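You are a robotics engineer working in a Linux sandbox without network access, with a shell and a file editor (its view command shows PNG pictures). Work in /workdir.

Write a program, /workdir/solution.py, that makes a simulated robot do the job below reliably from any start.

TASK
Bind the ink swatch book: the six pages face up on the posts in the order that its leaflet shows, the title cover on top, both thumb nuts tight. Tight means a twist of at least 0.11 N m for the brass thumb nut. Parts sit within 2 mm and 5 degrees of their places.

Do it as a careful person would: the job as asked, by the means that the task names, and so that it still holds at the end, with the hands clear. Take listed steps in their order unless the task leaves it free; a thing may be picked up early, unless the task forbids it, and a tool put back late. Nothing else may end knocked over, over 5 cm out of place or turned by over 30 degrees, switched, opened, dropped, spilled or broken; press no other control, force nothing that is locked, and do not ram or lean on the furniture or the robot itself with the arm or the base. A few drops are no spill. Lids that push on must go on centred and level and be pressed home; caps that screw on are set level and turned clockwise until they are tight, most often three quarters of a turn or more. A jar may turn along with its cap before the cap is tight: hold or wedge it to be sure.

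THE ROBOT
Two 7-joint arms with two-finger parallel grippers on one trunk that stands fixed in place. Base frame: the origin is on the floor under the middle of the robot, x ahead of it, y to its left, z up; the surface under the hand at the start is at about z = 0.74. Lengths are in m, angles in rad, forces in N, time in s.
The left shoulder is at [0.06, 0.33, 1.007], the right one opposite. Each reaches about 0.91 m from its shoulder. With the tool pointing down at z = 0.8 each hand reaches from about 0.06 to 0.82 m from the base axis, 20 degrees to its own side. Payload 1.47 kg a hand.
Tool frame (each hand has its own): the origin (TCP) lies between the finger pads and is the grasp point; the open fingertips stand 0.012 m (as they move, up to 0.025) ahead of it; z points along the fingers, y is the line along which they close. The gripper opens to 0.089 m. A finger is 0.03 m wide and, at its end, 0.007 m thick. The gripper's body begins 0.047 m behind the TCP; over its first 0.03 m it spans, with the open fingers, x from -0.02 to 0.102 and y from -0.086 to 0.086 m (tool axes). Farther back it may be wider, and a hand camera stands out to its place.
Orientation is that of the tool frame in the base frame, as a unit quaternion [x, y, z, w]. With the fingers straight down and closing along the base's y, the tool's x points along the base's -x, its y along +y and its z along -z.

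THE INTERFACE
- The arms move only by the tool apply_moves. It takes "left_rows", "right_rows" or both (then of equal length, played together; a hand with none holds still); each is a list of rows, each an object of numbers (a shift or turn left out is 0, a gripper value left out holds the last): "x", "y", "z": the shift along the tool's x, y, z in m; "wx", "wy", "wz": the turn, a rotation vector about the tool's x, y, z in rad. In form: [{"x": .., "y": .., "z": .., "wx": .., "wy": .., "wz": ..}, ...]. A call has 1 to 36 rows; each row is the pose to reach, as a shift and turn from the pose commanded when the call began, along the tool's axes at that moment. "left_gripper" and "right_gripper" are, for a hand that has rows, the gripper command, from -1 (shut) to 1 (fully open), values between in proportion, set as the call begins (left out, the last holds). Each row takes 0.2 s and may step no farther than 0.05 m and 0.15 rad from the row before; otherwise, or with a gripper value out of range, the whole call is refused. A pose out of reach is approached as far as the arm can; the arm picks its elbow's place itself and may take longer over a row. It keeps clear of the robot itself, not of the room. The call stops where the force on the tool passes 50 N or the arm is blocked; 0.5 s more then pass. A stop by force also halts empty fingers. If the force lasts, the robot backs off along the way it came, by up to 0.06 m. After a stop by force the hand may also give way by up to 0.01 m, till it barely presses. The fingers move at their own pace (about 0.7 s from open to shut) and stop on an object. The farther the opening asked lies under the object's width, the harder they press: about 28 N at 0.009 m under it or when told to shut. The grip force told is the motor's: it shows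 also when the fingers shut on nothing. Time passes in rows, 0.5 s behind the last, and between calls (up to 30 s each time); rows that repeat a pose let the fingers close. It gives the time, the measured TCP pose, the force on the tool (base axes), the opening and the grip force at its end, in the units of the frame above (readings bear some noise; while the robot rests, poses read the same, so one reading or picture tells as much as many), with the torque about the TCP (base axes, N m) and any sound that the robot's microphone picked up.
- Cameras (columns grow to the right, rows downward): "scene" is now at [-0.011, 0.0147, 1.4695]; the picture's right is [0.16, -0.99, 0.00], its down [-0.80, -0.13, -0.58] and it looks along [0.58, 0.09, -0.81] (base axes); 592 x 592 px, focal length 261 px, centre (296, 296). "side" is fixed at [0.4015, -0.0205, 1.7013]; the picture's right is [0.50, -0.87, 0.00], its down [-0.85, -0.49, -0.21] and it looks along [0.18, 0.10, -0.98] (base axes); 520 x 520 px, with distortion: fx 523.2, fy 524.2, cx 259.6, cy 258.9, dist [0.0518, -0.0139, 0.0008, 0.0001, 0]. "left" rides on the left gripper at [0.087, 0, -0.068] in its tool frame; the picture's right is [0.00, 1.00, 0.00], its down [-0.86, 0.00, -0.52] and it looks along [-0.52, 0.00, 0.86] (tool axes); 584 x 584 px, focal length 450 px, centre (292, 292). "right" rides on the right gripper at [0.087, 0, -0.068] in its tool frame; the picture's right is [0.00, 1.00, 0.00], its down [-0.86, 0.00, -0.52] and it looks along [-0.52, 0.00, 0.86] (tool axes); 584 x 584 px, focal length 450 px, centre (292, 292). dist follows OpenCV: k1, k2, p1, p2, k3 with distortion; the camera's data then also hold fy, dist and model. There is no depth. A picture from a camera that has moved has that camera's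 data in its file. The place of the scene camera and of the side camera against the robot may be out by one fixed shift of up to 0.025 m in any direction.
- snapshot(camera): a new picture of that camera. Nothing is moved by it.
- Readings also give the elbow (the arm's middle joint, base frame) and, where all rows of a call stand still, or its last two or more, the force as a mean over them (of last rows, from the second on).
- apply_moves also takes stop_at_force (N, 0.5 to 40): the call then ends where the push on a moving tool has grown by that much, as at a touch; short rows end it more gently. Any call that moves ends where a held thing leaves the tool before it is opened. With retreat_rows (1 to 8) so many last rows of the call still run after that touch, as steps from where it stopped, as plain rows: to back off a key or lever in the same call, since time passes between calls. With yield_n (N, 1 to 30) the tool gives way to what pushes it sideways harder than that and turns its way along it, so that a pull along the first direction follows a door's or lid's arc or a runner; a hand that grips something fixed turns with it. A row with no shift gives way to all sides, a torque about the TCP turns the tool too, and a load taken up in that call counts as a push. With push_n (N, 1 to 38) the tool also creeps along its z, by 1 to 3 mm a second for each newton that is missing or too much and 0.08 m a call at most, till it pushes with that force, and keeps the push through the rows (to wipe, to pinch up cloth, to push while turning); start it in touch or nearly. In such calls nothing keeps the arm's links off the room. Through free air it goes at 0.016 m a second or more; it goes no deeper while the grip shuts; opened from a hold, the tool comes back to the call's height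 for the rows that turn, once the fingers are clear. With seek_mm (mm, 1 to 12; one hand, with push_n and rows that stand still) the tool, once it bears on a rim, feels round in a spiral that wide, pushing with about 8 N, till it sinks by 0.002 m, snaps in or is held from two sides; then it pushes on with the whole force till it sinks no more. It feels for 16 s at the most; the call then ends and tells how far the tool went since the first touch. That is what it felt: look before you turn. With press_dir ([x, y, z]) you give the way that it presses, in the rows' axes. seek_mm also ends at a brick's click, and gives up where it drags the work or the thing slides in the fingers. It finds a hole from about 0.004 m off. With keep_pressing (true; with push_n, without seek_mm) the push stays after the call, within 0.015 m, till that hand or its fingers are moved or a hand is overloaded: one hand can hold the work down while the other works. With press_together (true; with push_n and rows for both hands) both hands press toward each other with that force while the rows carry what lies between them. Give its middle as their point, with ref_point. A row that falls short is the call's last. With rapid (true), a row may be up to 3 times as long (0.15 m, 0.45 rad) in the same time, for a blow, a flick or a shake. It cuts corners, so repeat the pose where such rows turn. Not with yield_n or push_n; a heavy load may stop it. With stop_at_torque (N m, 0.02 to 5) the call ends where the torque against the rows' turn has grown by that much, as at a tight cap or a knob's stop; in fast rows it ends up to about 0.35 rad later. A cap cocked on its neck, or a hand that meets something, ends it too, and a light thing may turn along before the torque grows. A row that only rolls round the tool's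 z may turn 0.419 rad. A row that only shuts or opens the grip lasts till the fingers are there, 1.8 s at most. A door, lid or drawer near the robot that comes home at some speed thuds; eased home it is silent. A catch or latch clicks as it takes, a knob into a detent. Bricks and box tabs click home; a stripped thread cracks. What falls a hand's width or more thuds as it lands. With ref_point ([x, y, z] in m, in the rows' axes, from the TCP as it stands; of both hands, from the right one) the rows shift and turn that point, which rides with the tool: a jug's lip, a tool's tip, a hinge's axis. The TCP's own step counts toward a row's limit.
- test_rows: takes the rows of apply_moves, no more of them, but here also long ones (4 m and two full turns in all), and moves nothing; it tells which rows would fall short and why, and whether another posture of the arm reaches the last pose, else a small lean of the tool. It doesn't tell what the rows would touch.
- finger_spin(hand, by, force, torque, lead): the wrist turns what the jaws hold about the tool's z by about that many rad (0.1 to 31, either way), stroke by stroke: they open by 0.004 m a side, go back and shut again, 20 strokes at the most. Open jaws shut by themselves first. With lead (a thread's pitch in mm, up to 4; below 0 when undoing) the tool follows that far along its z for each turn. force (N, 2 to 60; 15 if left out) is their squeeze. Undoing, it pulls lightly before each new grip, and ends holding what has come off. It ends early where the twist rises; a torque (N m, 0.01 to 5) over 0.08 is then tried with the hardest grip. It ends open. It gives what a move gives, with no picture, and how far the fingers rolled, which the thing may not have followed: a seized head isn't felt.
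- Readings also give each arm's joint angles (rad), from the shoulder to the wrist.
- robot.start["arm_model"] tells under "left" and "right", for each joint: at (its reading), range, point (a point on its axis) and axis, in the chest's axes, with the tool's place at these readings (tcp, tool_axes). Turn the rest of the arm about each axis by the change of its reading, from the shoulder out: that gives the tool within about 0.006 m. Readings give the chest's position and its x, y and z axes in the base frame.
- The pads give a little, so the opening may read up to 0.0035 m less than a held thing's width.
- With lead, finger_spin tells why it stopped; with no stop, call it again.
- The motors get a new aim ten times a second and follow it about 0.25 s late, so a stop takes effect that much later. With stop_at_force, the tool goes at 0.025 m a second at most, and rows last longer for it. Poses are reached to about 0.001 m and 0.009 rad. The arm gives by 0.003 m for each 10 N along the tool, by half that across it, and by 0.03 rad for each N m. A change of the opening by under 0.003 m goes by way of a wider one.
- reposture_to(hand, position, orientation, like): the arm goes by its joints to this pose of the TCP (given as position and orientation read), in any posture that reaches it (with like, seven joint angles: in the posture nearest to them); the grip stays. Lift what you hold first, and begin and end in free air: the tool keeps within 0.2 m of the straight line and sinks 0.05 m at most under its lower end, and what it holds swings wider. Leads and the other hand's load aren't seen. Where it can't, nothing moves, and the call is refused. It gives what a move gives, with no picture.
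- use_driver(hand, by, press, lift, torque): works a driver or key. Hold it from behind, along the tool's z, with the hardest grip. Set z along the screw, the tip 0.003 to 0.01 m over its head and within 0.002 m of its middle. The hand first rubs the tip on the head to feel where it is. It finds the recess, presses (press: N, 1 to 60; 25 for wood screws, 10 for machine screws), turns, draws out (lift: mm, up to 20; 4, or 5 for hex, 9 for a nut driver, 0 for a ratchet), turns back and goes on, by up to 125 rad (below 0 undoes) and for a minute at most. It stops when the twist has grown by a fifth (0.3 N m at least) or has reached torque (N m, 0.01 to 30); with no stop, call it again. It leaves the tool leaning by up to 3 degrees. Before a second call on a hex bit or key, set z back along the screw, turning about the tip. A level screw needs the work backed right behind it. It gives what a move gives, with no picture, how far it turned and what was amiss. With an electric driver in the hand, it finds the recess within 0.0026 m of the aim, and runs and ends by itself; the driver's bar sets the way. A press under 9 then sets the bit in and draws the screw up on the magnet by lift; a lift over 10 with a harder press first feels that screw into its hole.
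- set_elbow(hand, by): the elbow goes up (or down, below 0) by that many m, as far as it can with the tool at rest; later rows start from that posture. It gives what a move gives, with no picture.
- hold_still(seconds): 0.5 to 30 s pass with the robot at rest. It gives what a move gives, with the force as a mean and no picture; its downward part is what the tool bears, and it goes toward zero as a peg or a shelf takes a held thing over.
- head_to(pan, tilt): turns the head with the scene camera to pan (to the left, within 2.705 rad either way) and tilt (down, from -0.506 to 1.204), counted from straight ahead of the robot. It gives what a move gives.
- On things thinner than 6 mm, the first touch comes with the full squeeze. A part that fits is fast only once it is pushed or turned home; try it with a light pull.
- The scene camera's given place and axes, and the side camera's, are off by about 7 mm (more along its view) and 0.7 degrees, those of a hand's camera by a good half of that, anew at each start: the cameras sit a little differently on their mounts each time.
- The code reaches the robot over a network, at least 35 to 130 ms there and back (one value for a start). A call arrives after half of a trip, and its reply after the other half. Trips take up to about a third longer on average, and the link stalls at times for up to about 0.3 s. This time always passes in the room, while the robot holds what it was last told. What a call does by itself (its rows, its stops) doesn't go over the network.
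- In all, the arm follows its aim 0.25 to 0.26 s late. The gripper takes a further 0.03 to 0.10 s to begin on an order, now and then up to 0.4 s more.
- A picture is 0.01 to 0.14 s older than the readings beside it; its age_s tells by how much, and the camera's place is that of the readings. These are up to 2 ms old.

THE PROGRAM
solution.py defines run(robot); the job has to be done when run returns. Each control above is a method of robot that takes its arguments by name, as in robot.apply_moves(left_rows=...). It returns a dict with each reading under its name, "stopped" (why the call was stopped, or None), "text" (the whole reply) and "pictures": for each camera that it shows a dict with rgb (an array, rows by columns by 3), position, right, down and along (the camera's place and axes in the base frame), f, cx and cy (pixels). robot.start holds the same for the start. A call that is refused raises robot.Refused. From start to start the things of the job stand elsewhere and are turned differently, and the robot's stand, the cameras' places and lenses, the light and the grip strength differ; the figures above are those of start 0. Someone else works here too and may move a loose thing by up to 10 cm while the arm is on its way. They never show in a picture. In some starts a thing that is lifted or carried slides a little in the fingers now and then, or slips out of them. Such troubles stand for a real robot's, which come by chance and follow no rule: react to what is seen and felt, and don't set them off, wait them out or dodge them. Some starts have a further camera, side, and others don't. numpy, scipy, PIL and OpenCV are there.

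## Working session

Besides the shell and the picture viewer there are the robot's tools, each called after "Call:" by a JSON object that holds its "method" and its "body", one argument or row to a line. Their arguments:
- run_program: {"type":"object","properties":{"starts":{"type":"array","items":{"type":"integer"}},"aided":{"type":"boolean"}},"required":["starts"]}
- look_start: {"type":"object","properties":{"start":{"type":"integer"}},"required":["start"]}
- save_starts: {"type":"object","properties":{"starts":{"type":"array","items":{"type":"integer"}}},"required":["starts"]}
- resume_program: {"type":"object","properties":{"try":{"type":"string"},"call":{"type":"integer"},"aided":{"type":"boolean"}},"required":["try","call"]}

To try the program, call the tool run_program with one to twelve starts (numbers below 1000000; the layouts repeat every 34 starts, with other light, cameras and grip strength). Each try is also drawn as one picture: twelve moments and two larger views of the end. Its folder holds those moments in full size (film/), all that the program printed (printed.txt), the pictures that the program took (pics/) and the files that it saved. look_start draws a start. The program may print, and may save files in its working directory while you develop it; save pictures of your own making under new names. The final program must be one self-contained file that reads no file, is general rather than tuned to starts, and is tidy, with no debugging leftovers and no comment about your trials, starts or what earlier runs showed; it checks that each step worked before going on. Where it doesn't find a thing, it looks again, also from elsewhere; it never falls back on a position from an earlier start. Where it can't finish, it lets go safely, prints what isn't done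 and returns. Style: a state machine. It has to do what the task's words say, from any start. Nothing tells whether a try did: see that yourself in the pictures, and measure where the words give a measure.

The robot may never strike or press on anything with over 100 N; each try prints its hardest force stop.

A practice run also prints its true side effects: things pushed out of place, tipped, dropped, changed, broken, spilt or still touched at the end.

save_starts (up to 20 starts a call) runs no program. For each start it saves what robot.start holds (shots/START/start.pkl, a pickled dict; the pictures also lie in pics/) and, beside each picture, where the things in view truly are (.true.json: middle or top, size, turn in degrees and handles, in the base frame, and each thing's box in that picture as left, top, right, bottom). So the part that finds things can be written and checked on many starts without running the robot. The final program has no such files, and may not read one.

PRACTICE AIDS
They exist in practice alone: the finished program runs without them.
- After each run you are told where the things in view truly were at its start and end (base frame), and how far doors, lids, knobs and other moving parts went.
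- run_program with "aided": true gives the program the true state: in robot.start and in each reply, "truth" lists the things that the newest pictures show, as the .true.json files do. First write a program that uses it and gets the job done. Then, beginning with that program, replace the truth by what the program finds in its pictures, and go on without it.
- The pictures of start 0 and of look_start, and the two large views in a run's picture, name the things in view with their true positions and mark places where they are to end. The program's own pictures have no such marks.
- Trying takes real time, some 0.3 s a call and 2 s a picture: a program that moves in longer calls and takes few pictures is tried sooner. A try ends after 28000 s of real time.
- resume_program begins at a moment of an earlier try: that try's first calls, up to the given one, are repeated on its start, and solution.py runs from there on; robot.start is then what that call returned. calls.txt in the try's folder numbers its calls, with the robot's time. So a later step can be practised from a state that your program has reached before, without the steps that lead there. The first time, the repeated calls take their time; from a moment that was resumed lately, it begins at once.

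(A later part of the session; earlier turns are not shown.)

```bash
cd /workdir; ls; ls dev src; wc -l src/*.py; cat dev/build.sh
```

```text
dev
pics
runs
shots
solution.py
src
start0
dev:
ba0.py
bias.py
brief.py
build.sh
cache_009_start12.pkl
cache_009_start18.pkl
cache_010_start37.pkl
cache_010_start41.pkl
cache_010_start44.pkl
cache_010_start48.pkl
cache_010_start49.pkl
cache_010_start55.pkl
cache_010_start57.pkl
cache_010_start60.pkl
cache_010_start62.pkl
cache_010_start63.pkl
cache_010_start64.pkl
cache_010_start65.pkl
data.py
ex1.py
ex10.py
ex2.py
ex3.py
ex4.py
ex5.py
ex6.py
ex7.py
ex8.py
ex9.py
grasps.py
kin.py
lib0.py
lib1.py
lib2.py
m1.png
m2.png
meas.py
mont.py
moved.py
off.py
pushes.py
recs.py
resume.json
resume.py
snaps.py
sum.py
summ.py
t_cal.py
t_dim.py
t_find.py
t_lay.py
t_leaf.py
t_nut.py
t_plan.py
t_posts.py
t_push.py
t_reach.py
t_slide.py
t_steep.py
t_steep2.py
t_wall.py
x0.npy
z_dev.py

src:
a_head.py
b_arm.py
c_view.py
d_sheet.py
e_nut.py
f_plan.py
g_work.py
h_binder.py
   189 src/a_head.py
   209 src/b_arm.py
   258 src/c_view.py
   167 src/d_sheet.py
   101 src/e_nut.py
   436 src/f_plan.py
   159 src/g_work.py
   518 src/h_binder.py
  2037 total
#!/bin/bash
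cd /workdir
if [ "$1" = final ]; then cat src/[a-z]_*.py > solution.py; else cat src/[a-z]_*.py dev/z_dev.py $1 > solution.py; fi
python3 -m py_compile solution.py && python3 -m pyflakes solution.py 2>/dev/null | head; rm -rf __pycache__; wc solution.py
```

```bash
cd /workdir; cat src/a_head.py src/b_arm.py src/c_view.py
```

```text
"""Bind the ink swatch book: six pages in the leaflet's order, the title cover, two thumb nuts.

The hand cameras are calibrated on the pages, every part is located by fitting its known shape to
pictures, and a state machine (class Binder) takes the parts one by one and checks each step.
Lengths are in m and angles in rad unless a name says otherwise.
"""
import collections
import enum
import functools
import itertools
import math

import cv2
import numpy as np
from scipy.ndimage import maximum_filter1d
from scipy.spatial.transform import Rotation

# ---------------------------------------------------------------- the kit
PAGE_SIZE = (0.096, 0.052, 0.0024)
COVER_SIZE = (0.100, 0.056, 0.003)
BOARD_SIZE = (0.66, 0.25, 0.012)
BOARD_OFFSET = 0.035                       # from the nest to the board's middle, toward the posts
RISER_SIZE = (0.062, 0.022, 0.008)         # the block on which a sheet is laid out
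HOLES = np.array([[-0.032, 0.017, 0.0], [0.032, 0.017, 0.0]])
HOLE_RADIUS = 0.003
POST_HEIGHT, POST_RADIUS, POST_TIP_RADIUS = 0.027, 0.00235, 0.0017
NEST_WALL, NEST_ARM = 0.0086, 0.024        # the corner blocks round the back cover
SWATCHES = [(0.00473, -0.02006, 0.01640, 0.00269, 0.25),                  # x0, y0, x1, y1, share of white
            (0.01816, -0.02006, 0.02987, 0.00269, 0.50),
            (0.03157, -0.02006, 0.04337, 0.00269, 0.75)]
LABEL = (-0.0337, -0.021, 0.0337, 0.004)
INKS = ("red", "green", "teal", "blue", "purple", "black")
INK_HUES = (354, 125, 184, 216, 267)       # degrees; black has none
TITLE = "title"
LEAFLET_LEAN = math.radians(33)
NUT_RADIUS, NUT_DISC = 0.010, 0.008        # the knurled disc
NUT_FOOT = 0.007                           # from the middle of the disc down to the end of the collar
NUT_SOLIDS = ((0.0095, -0.0037, 0.0037), (0.0064, -0.0066, -0.0037))      # radius and z span between the chamfers
BORE_RADIUS = 0.0028
NUT_SLIDE = 0.0045                         # how far it slides down a post before the thread begins
THREAD_PITCH_MM = 0.8
NUT_TORQUE = 0.16                          # N m, safely over the 0.11 that counts as tight

# ---------------------------------------------------------------- the robot
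HANDS = ("left", "right")
TABLE_GUESS = 0.74
PARKING = np.array([0.56, 0.30, 0.97])     # for the left hand; far enough out for the upper arm to lean forward
MAX_OPENING = 0.089
FINGER_WIDTH, FINGER_THICKNESS = 0.030, 0.007
CAMERA_PLACE = np.array([0.087, 0.0, -0.068])
CAMERA_TILT = math.atan2(0.517, 0.856)
CAMERA_AXES = np.array([[0.0, -math.cos(CAMERA_TILT), -math.sin(CAMERA_TILT)],
                        [1.0, 0.0, 0.0],
                        [0.0, -math.sin(CAMERA_TILT), math.cos(CAMERA_TILT)]])
UP = np.array([0.0, 0.0, 1.0])
DEG = math.pi / 180


# ---------------------------------------------------------------- geometry
def wrap(angle):
    return (angle + math.pi) % (2 * math.pi) - math.pi


def unit(v):
    return v / np.maximum(np.linalg.norm(v, axis=-1, keepdims=True), 1e-12)


def turn(vector):
    return cv2.Rodrigues(np.asarray(vector, float))[0]


def turn_vector(R):
    return Rotation.from_matrix(R).as_rotvec()


def swing(a, b):
    """The shortest rotation that takes the direction a to b."""
    axis = np.cross(a, b)
    return turn(unit(axis) * math.atan2(np.linalg.norm(axis), float(a @ b)))


def upright_along(axis):
    """Axes whose z is the given unit vector."""
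    return turn(UP * math.atan2(axis[1], axis[0])) @ turn([0, slope(axis), 0])


def slope(direction):
    """The angle between a unit vector and the vertical."""
    return math.acos(np.clip(direction[2], -1, 1))


def heading(angle):
    return np.array([math.cos(angle), math.sin(angle), 0.0])


def downward(yaw, pitch=0.0, roll=0.0):
    """Tool axes with the fingers down. At yaw 0 the camera is on the robot's side; pitch lowers it."""
    return turn(UP * yaw) @ np.diag([-1.0, 1.0, -1.0]) @ turn([0, -pitch, 0]) @ turn([roll, 0, 0])


class Pose:
    """A rigid placement: position p and axes R (columns)."""

    def __init__(self, p, R=None):
        self.p = np.array(p, float)
        self.R = np.eye(3) if R is None else np.array(R, float)

    def __matmul__(self, other):
        return Pose(self.p + self.R @ other.p, self.R @ other.R)

    def inverse(self):
        return Pose(-self.R.T @ self.p, self.R.T)

    def place(self, points):
        return np.asarray(points) @ self.R.T + self.p

    def local(self, points):
        return (np.asarray(points) - self.p) @ self.R

    def shifted(self, by):
        return Pose(self.p + by, self.R)

    def raised(self, by):
        return self.shifted(UP * by)

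    def nudged(self, step):
        """Shifted by step[:3] and turned by step[3:6] about its own origin, in its parent's axes."""
        return Pose(self.p + step[:3], turn(step[3:6]) @ self.R)

    @property
    def yaw(self):
        return math.atan2(self.R[1, 0], self.R[0, 0])

    @property
    def tilt(self):
        return slope(self.R[:, 2])


def level(p, yaw=0.0):
    return Pose(p, turn(UP * yaw))


def gap(a, b):
    """How far apart two poses are, with a turn counted at a lever of 0.1 m."""
    return np.linalg.norm(a.p - b.p) + 0.1 * np.linalg.norm(turn_vector(a.R.T @ b.R))


MOUNT = Pose(CAMERA_PLACE, CAMERA_AXES)


def aim(target, distance, R):
    """The tool pose with these axes whose camera looks at the target from that distance."""
    return Pose(target - R @ (distance * CAMERA_AXES[:, 2] + CAMERA_PLACE), R)


def tip_reach(opening):
    """How far the fingertips stand ahead of the TCP."""
    return float(np.interp(opening, [0, 0.02, 0.035, 0.052, 0.06, 0.07, 0.089],
                           [0.0244, 0.0253, 0.0246, 0.0228, 0.0212, 0.0186, 0.0123]))


def sheet_size(name):
    return COVER_SIZE if name == TITLE else PAGE_SIZE


def grid(xs, ys, zs):
    return np.array(list(itertools.product(xs, ys, zs)), float)


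@functools.lru_cache(maxsize=64)
def finger_points(opening):
    """Points on the ends of both fingers, in the tool frame."""
    tip, inner = tip_reach(opening), opening / 2
    across = np.linspace(-FINGER_WIDTH / 2, FINGER_WIDTH / 2, 11)
    ends = grid(across, inner + np.linspace(0, FINGER_THICKNESS, 3), [tip])
    sides = grid(across[[0, 5, 10]], [inner, inner + FINGER_THICKNESS], tip - np.array([0.004, 0.008, 0.016, 0.03]))
    backs = grid(across[[2, 5, 8]], [inner + 0.012], tip - np.array([0.016, 0.03]))
    one = np.vstack([ends, sides, backs])
    return np.vstack([one, one * [1, -1, 1]])


BODY_POINTS = np.vstack([
    grid([-0.02, 0.02], np.linspace(-0.07, 0.07, 7), [-0.03, -0.077]),
    grid([0.04, 0.07, 0.104], [-0.028, 0.0, 0.028], [-0.047, -0.085]),
    grid([-0.04, 0.04], [-0.05, 0.0, 0.05], [-0.075, -0.11, -0.15]),
    grid([-0.055, 0.055], [-0.06, 0.0, 0.06], [-0.2, -0.25, -0.3]),
])




# ---------------------------------------------------------------- the arms
class Kinematics:
    """One arm's chain, solved with the elbow up in the plane through shoulder and wrist."""

    def __init__(self, model, chest):
        self.at = np.array(model["at"], float)
        self.limits = np.array(model["range"], float)
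        self.points = chest.place(model["point"])
        self.axes = unit(np.array(model["axis"], float)) @ chest.R.T
        self.tool = chest @ Pose(model["tcp"], np.array(model["tool_axes"], float).T)
        self.shoulder = self.points[0]
        self.sign = np.sign(self.axes[0, 2])
        self.wrist_back = float(self.tool.R[:, 2] @ (self.tool.p - self.points[5]))
        self.straight = min(np.linspace(0, 1, 101), key=lambda q: -np.linalg.norm(
            self.forward([0, 0, 0, q, 0, 0, 0])[1][5] - self.shoulder))

    def forward(self, joints):
        moved, points, axes = Pose(np.zeros(3)), [], []
        for point, axis, angle in zip(self.points, self.axes, np.asarray(joints) - self.at):
            points.append(moved.place(point))
            axes.append(moved.R @ axis)
            R = turn(axis * angle)
            moved = moved @ Pose(point - R @ point, R)
        return moved @ self.tool, np.array(points), np.array(axes)

    def azimuth(self, pose):
        wrist = pose.p - self.wrist_back * pose.R[:, 2] - self.shoulder
        return math.atan2(wrist[1], wrist[0])

    def solve(self, pose):
        """Joint angles for a tool pose, or None if it is out of reach or at a joint's limit."""
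        if np.linalg.norm(pose.p - self.wrist_back * pose.R[:, 2] - self.shoulder) > 0.73:
            return None
        azimuth = self.azimuth(pose)
        joints = np.array([self.sign * azimuth, 0.5, 0, 1.6, 0, 1.0, self.sign * wrap(azimuth - pose.yaw)])
        free = [0, 1, 3, 4, 5, 6]
        for _ in range(25):
            tool, points, axes = self.forward(joints)
            error = np.r_[pose.p - tool.p, 0.3 * cv2.Rodrigues(pose.R @ tool.R.T)[0].ravel()]
            if np.linalg.norm(error) < 2e-4:
                joints[6] = wrap(joints[6])
                inside = np.all((joints > self.limits[:, 0] + 0.2) & (joints < self.limits[:, 1] - 0.2))
                return joints if inside and joints[3] > self.straight + 0.2 else None
            J = np.r_[np.cross(axes, tool.p - points).T, 0.3 * axes.T][:, free]
            step = np.linalg.solve(J.T @ J + 1e-4 * np.eye(6), J.T @ error)
            joints[free] += step * min(1.0, 0.5 / np.abs(step).max())
        return None

    def strain(self, joints):
        """0 for an easy posture, about 1 for one that is stretched or near a limit or a singularity."""
        return (max(0.0, 1 - (joints[3] - self.straight - 0.2) / 0.35) + max(0.0, 1 - abs(joints[5]) / 0.4)
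                + max(0.0, abs(joints[6]) - 2.5) + max(0.0, abs(joints[4]) - 1.6))


class Trouble(Exception):
    """A step did not go as planned."""


class Stuck(Trouble):
    """The arm did not get where it was sent."""


class Hand:
    """Moves and pictures of one hand. Poses are kept in the frame in which its camera reports."""

    def __init__(self, rig, name):
        self.rig, self.name = rig, name
        start = rig.reading
        chest = Pose(start["chest position"], np.array(start["chest axes"], float).T)
        self.kinematics = Kinematics(start["arm_model"][name], chest)
        self.mount_error = Pose(np.zeros(3))
        self.frame_error = np.zeros(3)
        self.offset = np.zeros(3)
        self.pictured = None
        self.side = np.sign(self.kinematics.shoulder[1])
        self.parking = Pose(PARKING * [1, self.side, 1], downward(math.pi))

    @property
    def other(self):
        return next(hand for hand in self.rig.hands if hand is not self)

    def read(self, what):
        return self.rig.reading[f"{self.name}_{what}"]

    @property
    def opening(self):
        return self.read("opening")

    @property
    def pose(self):
        if self.pictured is not None:
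            return self.pictured
        return Pose(self.read("position") - self.offset, Rotation.from_quat(self.read("orientation")).as_matrix())

    def look(self):
        view = View(self.rig.robot.snapshot(camera=self.name)["pictures"][self.name], self)
        self.pictured = view.tool
        self.offset += 0.4 * (self.read("position") - self.pictured.p - self.offset)
        return view

    def shift_frame(self, by):
        self.frame_error, self.offset, self.pictured = self.frame_error + by, self.offset - by, None

    def act(self, control, **arguments):
        self.pictured = None
        return self.rig.act(control, **arguments)

    def play(self, poses, opening=None, **options):
        """Run through the poses, one a row. Returns why the move was stopped, or None."""
        start, rows = self.pose, []
        for pose in poses:
            row = np.r_[start.local(pose.p), turn_vector(start.R.T @ pose.R)]
            rows.append(dict(zip(("x", "y", "z", "wx", "wy", "wz"), row.tolist())))
        options[f"{self.name}_rows"] = rows
        if opening is not None:
            options[f"{self.name}_gripper"] = float(np.clip(2 * opening / MAX_OPENING - 1, -1, 1))
        return self.act("apply_moves", **options)["stopped"]

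    def spin_and_lean(self, pose):
        """Split an orientation into a lean and a yaw that is counted within the last joint's range."""
        lean, middle = swing(-UP, pose.R[:, 2]), self.kinematics.azimuth(pose) + math.pi
        if np.linalg.norm(pose.p[:2] - self.pose.p[:2]) < 0.02 and np.trace(pose.R.T @ self.pose.R) > 2.99:
            middle -= self.kinematics.sign * self.read("joint angles")[6]
        upright = lean.T @ pose.R
        return middle + wrap(math.atan2(-upright[1, 0], -upright[0, 0]) - middle), turn_vector(lean)

    def between(self, start, goal, step):
        """Poses along a straight line; the hand turns the way that the last joint allows."""
        (yaw0, lean0), (yaw1, lean1) = self.spin_and_lean(start), self.spin_and_lean(goal)
        angle = math.hypot(yaw1 - yaw0, np.linalg.norm(lean1 - lean0))
        count = max(1, math.ceil(np.linalg.norm(goal.p - start.p) / step), math.ceil(angle / 0.135))
        return [Pose(start.p + t * (goal.p - start.p),
                     turn(lean0 + t * (lean1 - lean0)) @ downward(yaw0 + t * (yaw1 - yaw0)))
                for t in np.arange(1, count + 1) / count]

    def move(self, *goals, step=0.04, settle=1, opening=None, **options):
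        """Go through the goals on straight lines. Returns why the move was stopped, or None."""
        poses = [self.pose]
        for goal in goals:
            poses += self.between(poses[-1], goal, step)
        poses = poses[1:] + [poses[-1]] * settle
        while poses:
            start = self.pose
            count = next((i for i, pose in enumerate(poses[:36])
                          if np.linalg.norm(turn_vector(start.R.T @ pose.R)) > 2.8), 36)
            if np.linalg.norm(poses[0].p - start.p) > 0.049 or np.linalg.norm(turn_vector(start.R.T @ poses[0].R)) > 0.148:
                raise Stuck("the arm fell short of its way")
            stopped = self.play(poses[:count], opening, **options)
            if stopped:
                return stopped
            poses, opening = poses[count:], None
        return None

    def travel(self, *goals, opening=None):
        """Go through the goals in free air, and make sure that the hand has arrived with its elbow up."""
        goal, stopped = goals[-1], self.move(*goals, opening=opening)
        if stopped:
            raise Trouble(stopped)
        joints = self.kinematics.solve(goal)
        if joints is not None:
            elbow = self.kinematics.forward(joints)[1][3]
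            if np.linalg.norm(self.read("elbow") - elbow) > 0.08:
                self.act("set_elbow", hand=self.name, by=float(max(0.005, elbow[2] - self.read("elbow")[2])))
        for _ in range(2):
            if gap(self.pose, goal) < 0.005:
                return
            stopped = self.move(goal)
            if stopped:
                raise Trouble(stopped)
        if gap(self.pose, goal) > 0.02:
            raise Stuck("the arm does not get to its place")
< truncated lines 363-368 >
... Pose(goal.p + (start.p - goal.p) * min(1.0, gently / max(length, 1e-6)), goal.R)
        poses = self.between(start, brake, 0.005) + self.between(brake, goal, max(0.0012, gently / 16))
        return self.play(poses + [goal], stop_at_force=force)

    def holds(self, width):
        return self.read("grip_force") > 5 and abs(self.opening - width) < 0.005

    def set_opening(self, opening, **options):
        return self.play([self.pose], opening, **options)

    def reposture(self, goal):
        joints = self.kinematics.solve(goal)
        stopped = self.act("reposture_to", hand=self.name, position=goal.p.tolist(),
                           orientation=Rotation.from_matrix(goal.R).as_quat().tolist(), like=joints.tolist())["stopped"]
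        if stopped:
            raise Trouble(stopped)


class Rig:
    """The robot and its latest readings."""

    def __init__(self, robot):
        self.robot = robot
        self.reading = robot.start
        self.hands = [Hand(self, name) for name in HANDS]

    def act(self, control, **arguments):
        self.reading = {**self.reading, **getattr(self.robot, control)(**arguments)}
        return self.reading




# ---------------------------------------------------------------- pictures
def sample(image, pixels):
    """Bilinear values of an image at pixel positions of any shape (..., 2)."""
    flat = np.asarray(pixels, np.float32).reshape(-1, 2)
    count = len(flat)
    flat = np.vstack([flat, np.zeros((1024 - count % 1024, 2), np.float32)]).reshape(-1, 1024, 2)
    values = cv2.remap(image, flat, None, cv2.INTER_LINEAR, borderMode=cv2.BORDER_REPLICATE)
    return values.reshape(-1, *image.shape[2:])[:count].reshape(np.shape(pixels)[:-1] + image.shape[2:])


def blur(image, sigma):
    return cv2.GaussianBlur(image, (0, 0), sigma)


class View:
    """One picture of a hand camera, with the means to go between pixels and places."""

    def __init__(self, picture, hand):
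        self.hand = hand
        self.opening = hand.opening
        self.rgb = blur(np.asarray(picture["rgb"], np.float32)[..., :3], 0.6)
        red, green, blue = np.moveaxis(np.log(self.rgb + 8), 2, 0)
        glare = np.clip((self.rgb[..., 0] - 240) / 12, 0, 1) * np.clip((green - blue) / 0.12, 0, 1)
        self.brass = np.maximum(1.6 * green - 0.6 * red - blue, np.where(glare > 0, 0.6 * glare, -1)).astype(np.float32)
        self.warmth = blur(red - blue, 1.0)
        u, _, vt = np.linalg.svd(np.column_stack([picture["right"], picture["down"], picture["along"]]))
        self.reported = Pose(picture["position"], u @ vt)
        self.focal = np.array([picture["f"], picture.get("fy", picture["f"])], float)
        self.centre = np.array([picture["cx"], picture["cy"]], float) - 0.5
        self.clear = self.mask_fingers()

    @property
    def tool(self):
        return self.reported.shifted(self.hand.frame_error) @ MOUNT.inverse()

    @property
    def camera(self):
        return self.reported.shifted(self.hand.frame_error) @ self.hand.mount_error

    def mask_fingers(self):
        clear = np.zeros(self.rgb.shape[:2], np.uint8)
        clear[4:-4, 4:-4] = 1
        tip, inner = tip_reach(self.opening), self.opening / 2
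        for side in (-1, 1):
            hull = np.vstack([grid([-0.016, 0.016], [inner - 0.001, inner + 0.008], [tip + 0.001, tip - 0.03]),
                              grid([-0.018, 0.018], [inner - 0.001, inner + 0.03], [tip - 0.04, -0.06])])
            pixels = self.pixels(self.tool.place(hull * [1, side, 1]))
            cv2.fillConvexPoly(clear, cv2.convexHull(pixels.round().astype(np.int32)), 0)
        return clear

    def pixels(self, points):
        local = self.camera.local(points)
        return local[..., :2] / np.maximum(local[..., 2:], 0.01) * self.focal + self.centre

    def rays(self, pixels):
        flat = (np.asarray(pixels) - self.centre) / self.focal
        return unit(np.concatenate([flat, np.ones_like(flat[..., :1])], axis=-1) @ self.camera.R.T)

    def on_level(self, pixels, z):
        rays, origin = self.rays(pixels), self.camera.p
        return origin + rays * (z - origin[2]) / np.minimum(rays[..., 2:], -1e-3)

    def shows(self, points):
        return sample(self.clear, self.pixels(points)) > 0

    def flatten(self, image, plane, size, step):
        """The image as it lies on a plane: columns along the plane's x, rows along its y, centred on its origin."""
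        camera = self.camera
        corner = plane.place([-(size[0] - 1) * step / 2, -(size[1] - 1) * step / 2, 0])
        lens = np.array([[self.focal[0], 0, self.centre[0]], [0, self.focal[1], self.centre[1]], [0, 0, 1]])
        warp = lens @ camera.R.T @ np.column_stack([plane.R[:, 0] * step, plane.R[:, 1] * step, corner - camera.p])
        return cv2.warpPerspective(image, warp, size, flags=cv2.INTER_LINEAR | cv2.WARP_INVERSE_MAP)


# ---------------------------------------------------------------- fitting shapes to pictures
BRIGHTER, DARKER, BRASS, DIFFERENT = range(4)
PRINT, HOLE, OUTLINE, METAL = range(4)
FIT_TOLERANCE = np.array([1.0, 1.0, 1.0, 1.3])      # pixels, for each kind of edge


class Edges:
    """Points on a part's edges, each with the directions along the edge and across it from inside to outside.

    inside tells how the inside looks against the outside. Edges of one kind share an offset in the fit,
    which takes up the effect of blur and shading.
    """

    def __init__(self, points, along, across, inside, kind):
        self.points = np.asarray(points, float).reshape(-1, 3)
        self.along, self.across = (np.broadcast_to(v, self.points.shape) for v in (along, across))
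        self.inside, self.kind = (np.broadcast_to(v, len(self.points)) for v in (inside, kind))

    def fields(self):
        return self.points, self.along, self.across, self.inside, self.kind

    def __add__(self, other):
        return Edges(*(np.concatenate(pair) for pair in zip(self.fields(), other.fields())))

    def __getitem__(self, keep):
        return Edges(*(field[keep] for field in self.fields()))

    def facing(self, eye):
        return np.sum(self.across * (eye - self.points), axis=1) > 0

    def silhouette(self, eye, thickness):
        """For the top outline of a slab: on the sides that face the eye, the lower edge instead."""
        return Edges(self.points - np.outer(self.facing(eye), UP * thickness), *self.fields()[1:])


def line_edges(a, b, across, inside, kind, spacing=0.002):
    run = np.subtract(b, a)
    return Edges(np.linspace(a, b, max(2, round(np.linalg.norm(run) / spacing))), unit(run), across, inside, kind)


def box_edges(x0, y0, x1, y1, inside, kind, corner=0.0015):
    return (line_edges([x0 + corner, y0, 0], [x1 - corner, y0, 0], [0, -1, 0], inside, kind)
            + line_edges([x0 + corner, y1, 0], [x1 - corner, y1, 0], [0, 1, 0], inside, kind)
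            + line_edges([x0, y0 + corner, 0], [x0, y1 - corner, 0], [-1, 0, 0], inside, kind)
            + line_edges([x1, y0 + corner, 0], [x1, y1 - corner, 0], [1, 0, 0], inside, kind))


def ring(count):
    angles = np.arange(count) * 2 * math.pi / count
    return np.column_stack([np.cos(angles), np.sin(angles), np.zeros(count)])


def ring_edges(centre, radius, count, inside, kind):
    return Edges(np.add(centre, radius * ring(count)), np.cross(UP, ring(count)), ring(count), inside, kind)


def wall_edges(foot, height, radius, eye, inside, kind, spacing=0.0012):
    """The two sides of an upright cylinder as they are seen from the eye."""
    side = unit(np.cross(UP, eye - foot))
    one, other = (line_edges(foot + s * radius, foot + s * radius + UP * height, s, inside, kind, spacing) for s in (side, -side))
    return one + other


class Part:
    """A thing with a known shape. slack says how far a fit may take it from its anchor (shifts, then turns)."""

    def __init__(self, pose, slack):
        self.pose, self.anchor, self.slack = pose, pose, np.array(slack, float)
        self.support = 0.0                 # the share of its edges in view that the last fit found
        self.seen = 0.0                    # the share of its edges that was in view

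    def edges(self, eye):
        """The edges that show from this point; both in the part's own frame."""
        raise NotImplementedError


class Match:
    """The edges of one part as found in one picture, within reach (pixels) of where they are expected."""

    def __init__(self, part, view, reach):
        self.part, self.view = part, view
        edges = part.edges(part.pose.local(view.camera.p))
        self.total = len(edges.points)
        edges = edges[view.shows(part.pose.place(edges.points))]
        self.points, self.kind = edges.points, edges.kind
        pixels, along, across = (view.pixels(part.pose.place(edges.points + 1e-4 * way)) for way in (0, edges.along, edges.across))
        along = unit(along - pixels)
        self.normal = along[:, ::-1] * [1, -1]
        self.normal *= np.sign(np.sum(self.normal * (across - pixels), axis=1))[:, None]
        steps = np.arange(-reach - 1.5, reach + 1.51, 0.5)
        lines = pixels[:, None] + steps[:, None] * self.normal[:, None]
        colour, brass = (sum(sample(image, lines + k * along[:, None]) for k in (-1, 0, 1)) / 3 for image in (view.rgb, view.brass))
        fall = (colour[:, :-4] - colour[:, 4:]) / (colour.mean(axis=(1, 2))[:, None, None] + 15)
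        brass_fall = 0.6 * (brass[:, :-4] - brass[:, 4:])
        inside = edges.inside[:, None]
        response = np.select([inside == BRIGHTER, inside == DARKER, inside == BRASS], [fall.mean(axis=2), -fall.mean(axis=2), brass_fall],
                             np.sqrt((fall ** 2).mean(axis=2) + 0.3 * brass_fall ** 2))
        steps = steps[2:-2]
        peaks = (response[:, 1:-1] >= response[:, :-2]) & (response[:, 1:-1] >= response[:, 2:])
        merit = peaks * np.clip(response[:, 1:-1], 0, None) ** 0.5 * np.exp(-(steps[1:-1] / reach) ** 2)
        best, rows = merit.argmax(axis=1) + 1, np.arange(len(pixels))
        before, top, after = (response[rows, best + k] for k in (-1, 0, 1))
        shift = steps[best] + np.clip(0.25 * (before - after) / np.minimum(before - 2 * top + after, -1e-6), -0.5, 0.5)
        self.found = pixels + shift[:, None] * self.normal
        self.weight = np.clip((top - 0.02) / 0.06, 0, 1) * (merit[rows, best - 1] > 0)

    def linearise(self):
        """Residuals in pixels, and how they change as the part and as the camera's mount is moved."""
        camera, points = self.view.camera, self.part.pose.place(self.points)
        seen = camera.local(points)
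        normal = self.normal * self.view.focal / seen[:, 2:]
        gradient = np.column_stack([normal, -np.sum(normal * seen[:, :2], axis=1) / seen[:, 2]])
        by_mount = -np.column_stack([gradient, np.cross(seen, gradient)])
        gradient = gradient @ camera.R.T
        by_part = np.column_stack([gradient, np.cross(points - self.part.pose.p, gradient)])
        return np.sum(self.normal * (self.view.pixels(points) - self.found), axis=1), by_part, by_mount


def adjust(parts, matches, widths, calibrate=None):
    """Robust least squares on matched edges: moves the parts, and the camera mount of the hand to calibrate."""
    count = 6 * len(parts)
    growth = np.zeros(4)
    stiffness = np.r_[np.concatenate([part.slack for part in parts]), [0.02 if calibrate else 1e-8] * 6, [0.1] * 4] ** -2.0
    for width in widths:
        strayed = [np.r_[part.pose.p - part.anchor.p, turn_vector(part.pose.R @ part.anchor.R.T)] for part in parts]
        H, g = np.diag(stiffness), stiffness * np.r_[np.concatenate(strayed), np.zeros(6), growth]
        for match in matches:
            residual, by_part, by_mount = match.linearise()
            residual = residual + growth[match.kind]
            weight = match.weight / (1 + (residual / width) ** 2) ** 2
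            J = np.column_stack([by_part, by_mount, np.eye(4)[match.kind]])
            index = np.r_[6 * parts.index(match.part) + np.arange(6), count + np.arange(10)]
            H[np.ix_(index, index)] += J.T @ (J * weight[:, None])
            g[index] += J.T @ (weight * residual)
        scale = np.diag(H) ** -0.5
        step = -scale * np.linalg.solve(H * scale * scale[:, None], g * scale)
        for part, own in zip(parts, step[:count].reshape(-1, 6)):
            part.pose = part.pose.nudged(own)
        if calibrate:
            calibrate.mount_error = calibrate.mount_error @ Pose(step[count:count + 3], turn(step[count + 3:count + 6]))
        growth += step[-4:]
    for part in parts:
        own = [match for match in matches if match.part is part]
        hits = sum(np.sum((np.abs(match.linearise()[0] + growth[match.kind]) < FIT_TOLERANCE[match.kind]) & (match.weight > 0.3)) for match in own)
        part.support = hits / max(sum(len(match.points) for match in own), 20)
        part.seen = max((len(match.points) / match.total for match in own), default=0.0)


def fit(parts, views, reaches=(8, 5, 3, 2), calibrate=None):
    """Move the parts till their edges lie on those in the pictures."""
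    for reach in reaches:
        matches = [Match(part, view, reach) for part in parts for view in views]
        adjust(parts, matches, (reach, 0.5 * reach, 0.3 * reach), calibrate)


def match_pattern(view, image, plane, extent, pattern, step, least, most, turns=range(0, 360, 10)):
    """Places on a plane where the image resembles a pattern of that pixel size: poses of its middle, best first."""
    size, found = (round(extent / step),) * 2, []
    for angle in turns:
        turned = plane @ level([0, 0, 0], angle * DEG)
        flat = view.flatten(image, turned, size, step)
        score = cv2.matchTemplate(flat, pattern, cv2.TM_CCOEFF_NORMED)
        for row, column in np.argwhere((score > least) & (score >= cv2.dilate(score, np.ones((9, 9), np.uint8)))):
            middle = (np.array([column, row]) + (np.array(pattern.shape[::-1]) - size[0]) / 2) * step
            pose = Pose(turned.place([*middle, 0]), turned.R)
            if flat[row:row + pattern.shape[0], column:column + pattern.shape[1]].std() > 0.04 and view.shows(pose.p):
                found.append((score[row, column], pose))
    best = []
    for _, pose in sorted(found, key=lambda item: -item[0]):
        if all(np.linalg.norm(pose.p - other.p) > 0.015 or pose.R[:, 0] @ other.R[:, 0] < 0.5 for other in best):
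            best.append(pose)
    return best[:most]


def paint(bounds, step, boxes):
    """A pattern over bounds (x0, y0, x1, y1) from boxes (x0, y0, x1, y1, value), and the place of its middle."""
    x, y = np.meshgrid(np.arange(bounds[0], bounds[2], step), np.arange(bounds[1], bounds[3], step))
    pattern = np.zeros(x.shape, np.float32)
    for x0, y0, x1, y1, value in boxes:
        cover = np.clip(np.minimum(x - x0, x1 - x) / step + 0.5, 0, 1) * np.clip(np.minimum(y - y0, y1 - y) / step + 0.5, 0, 1)
        pattern += cover * (value - pattern)
    return blur(pattern, 0.7), np.array([x.mean(), y.mean(), 0.0])
```

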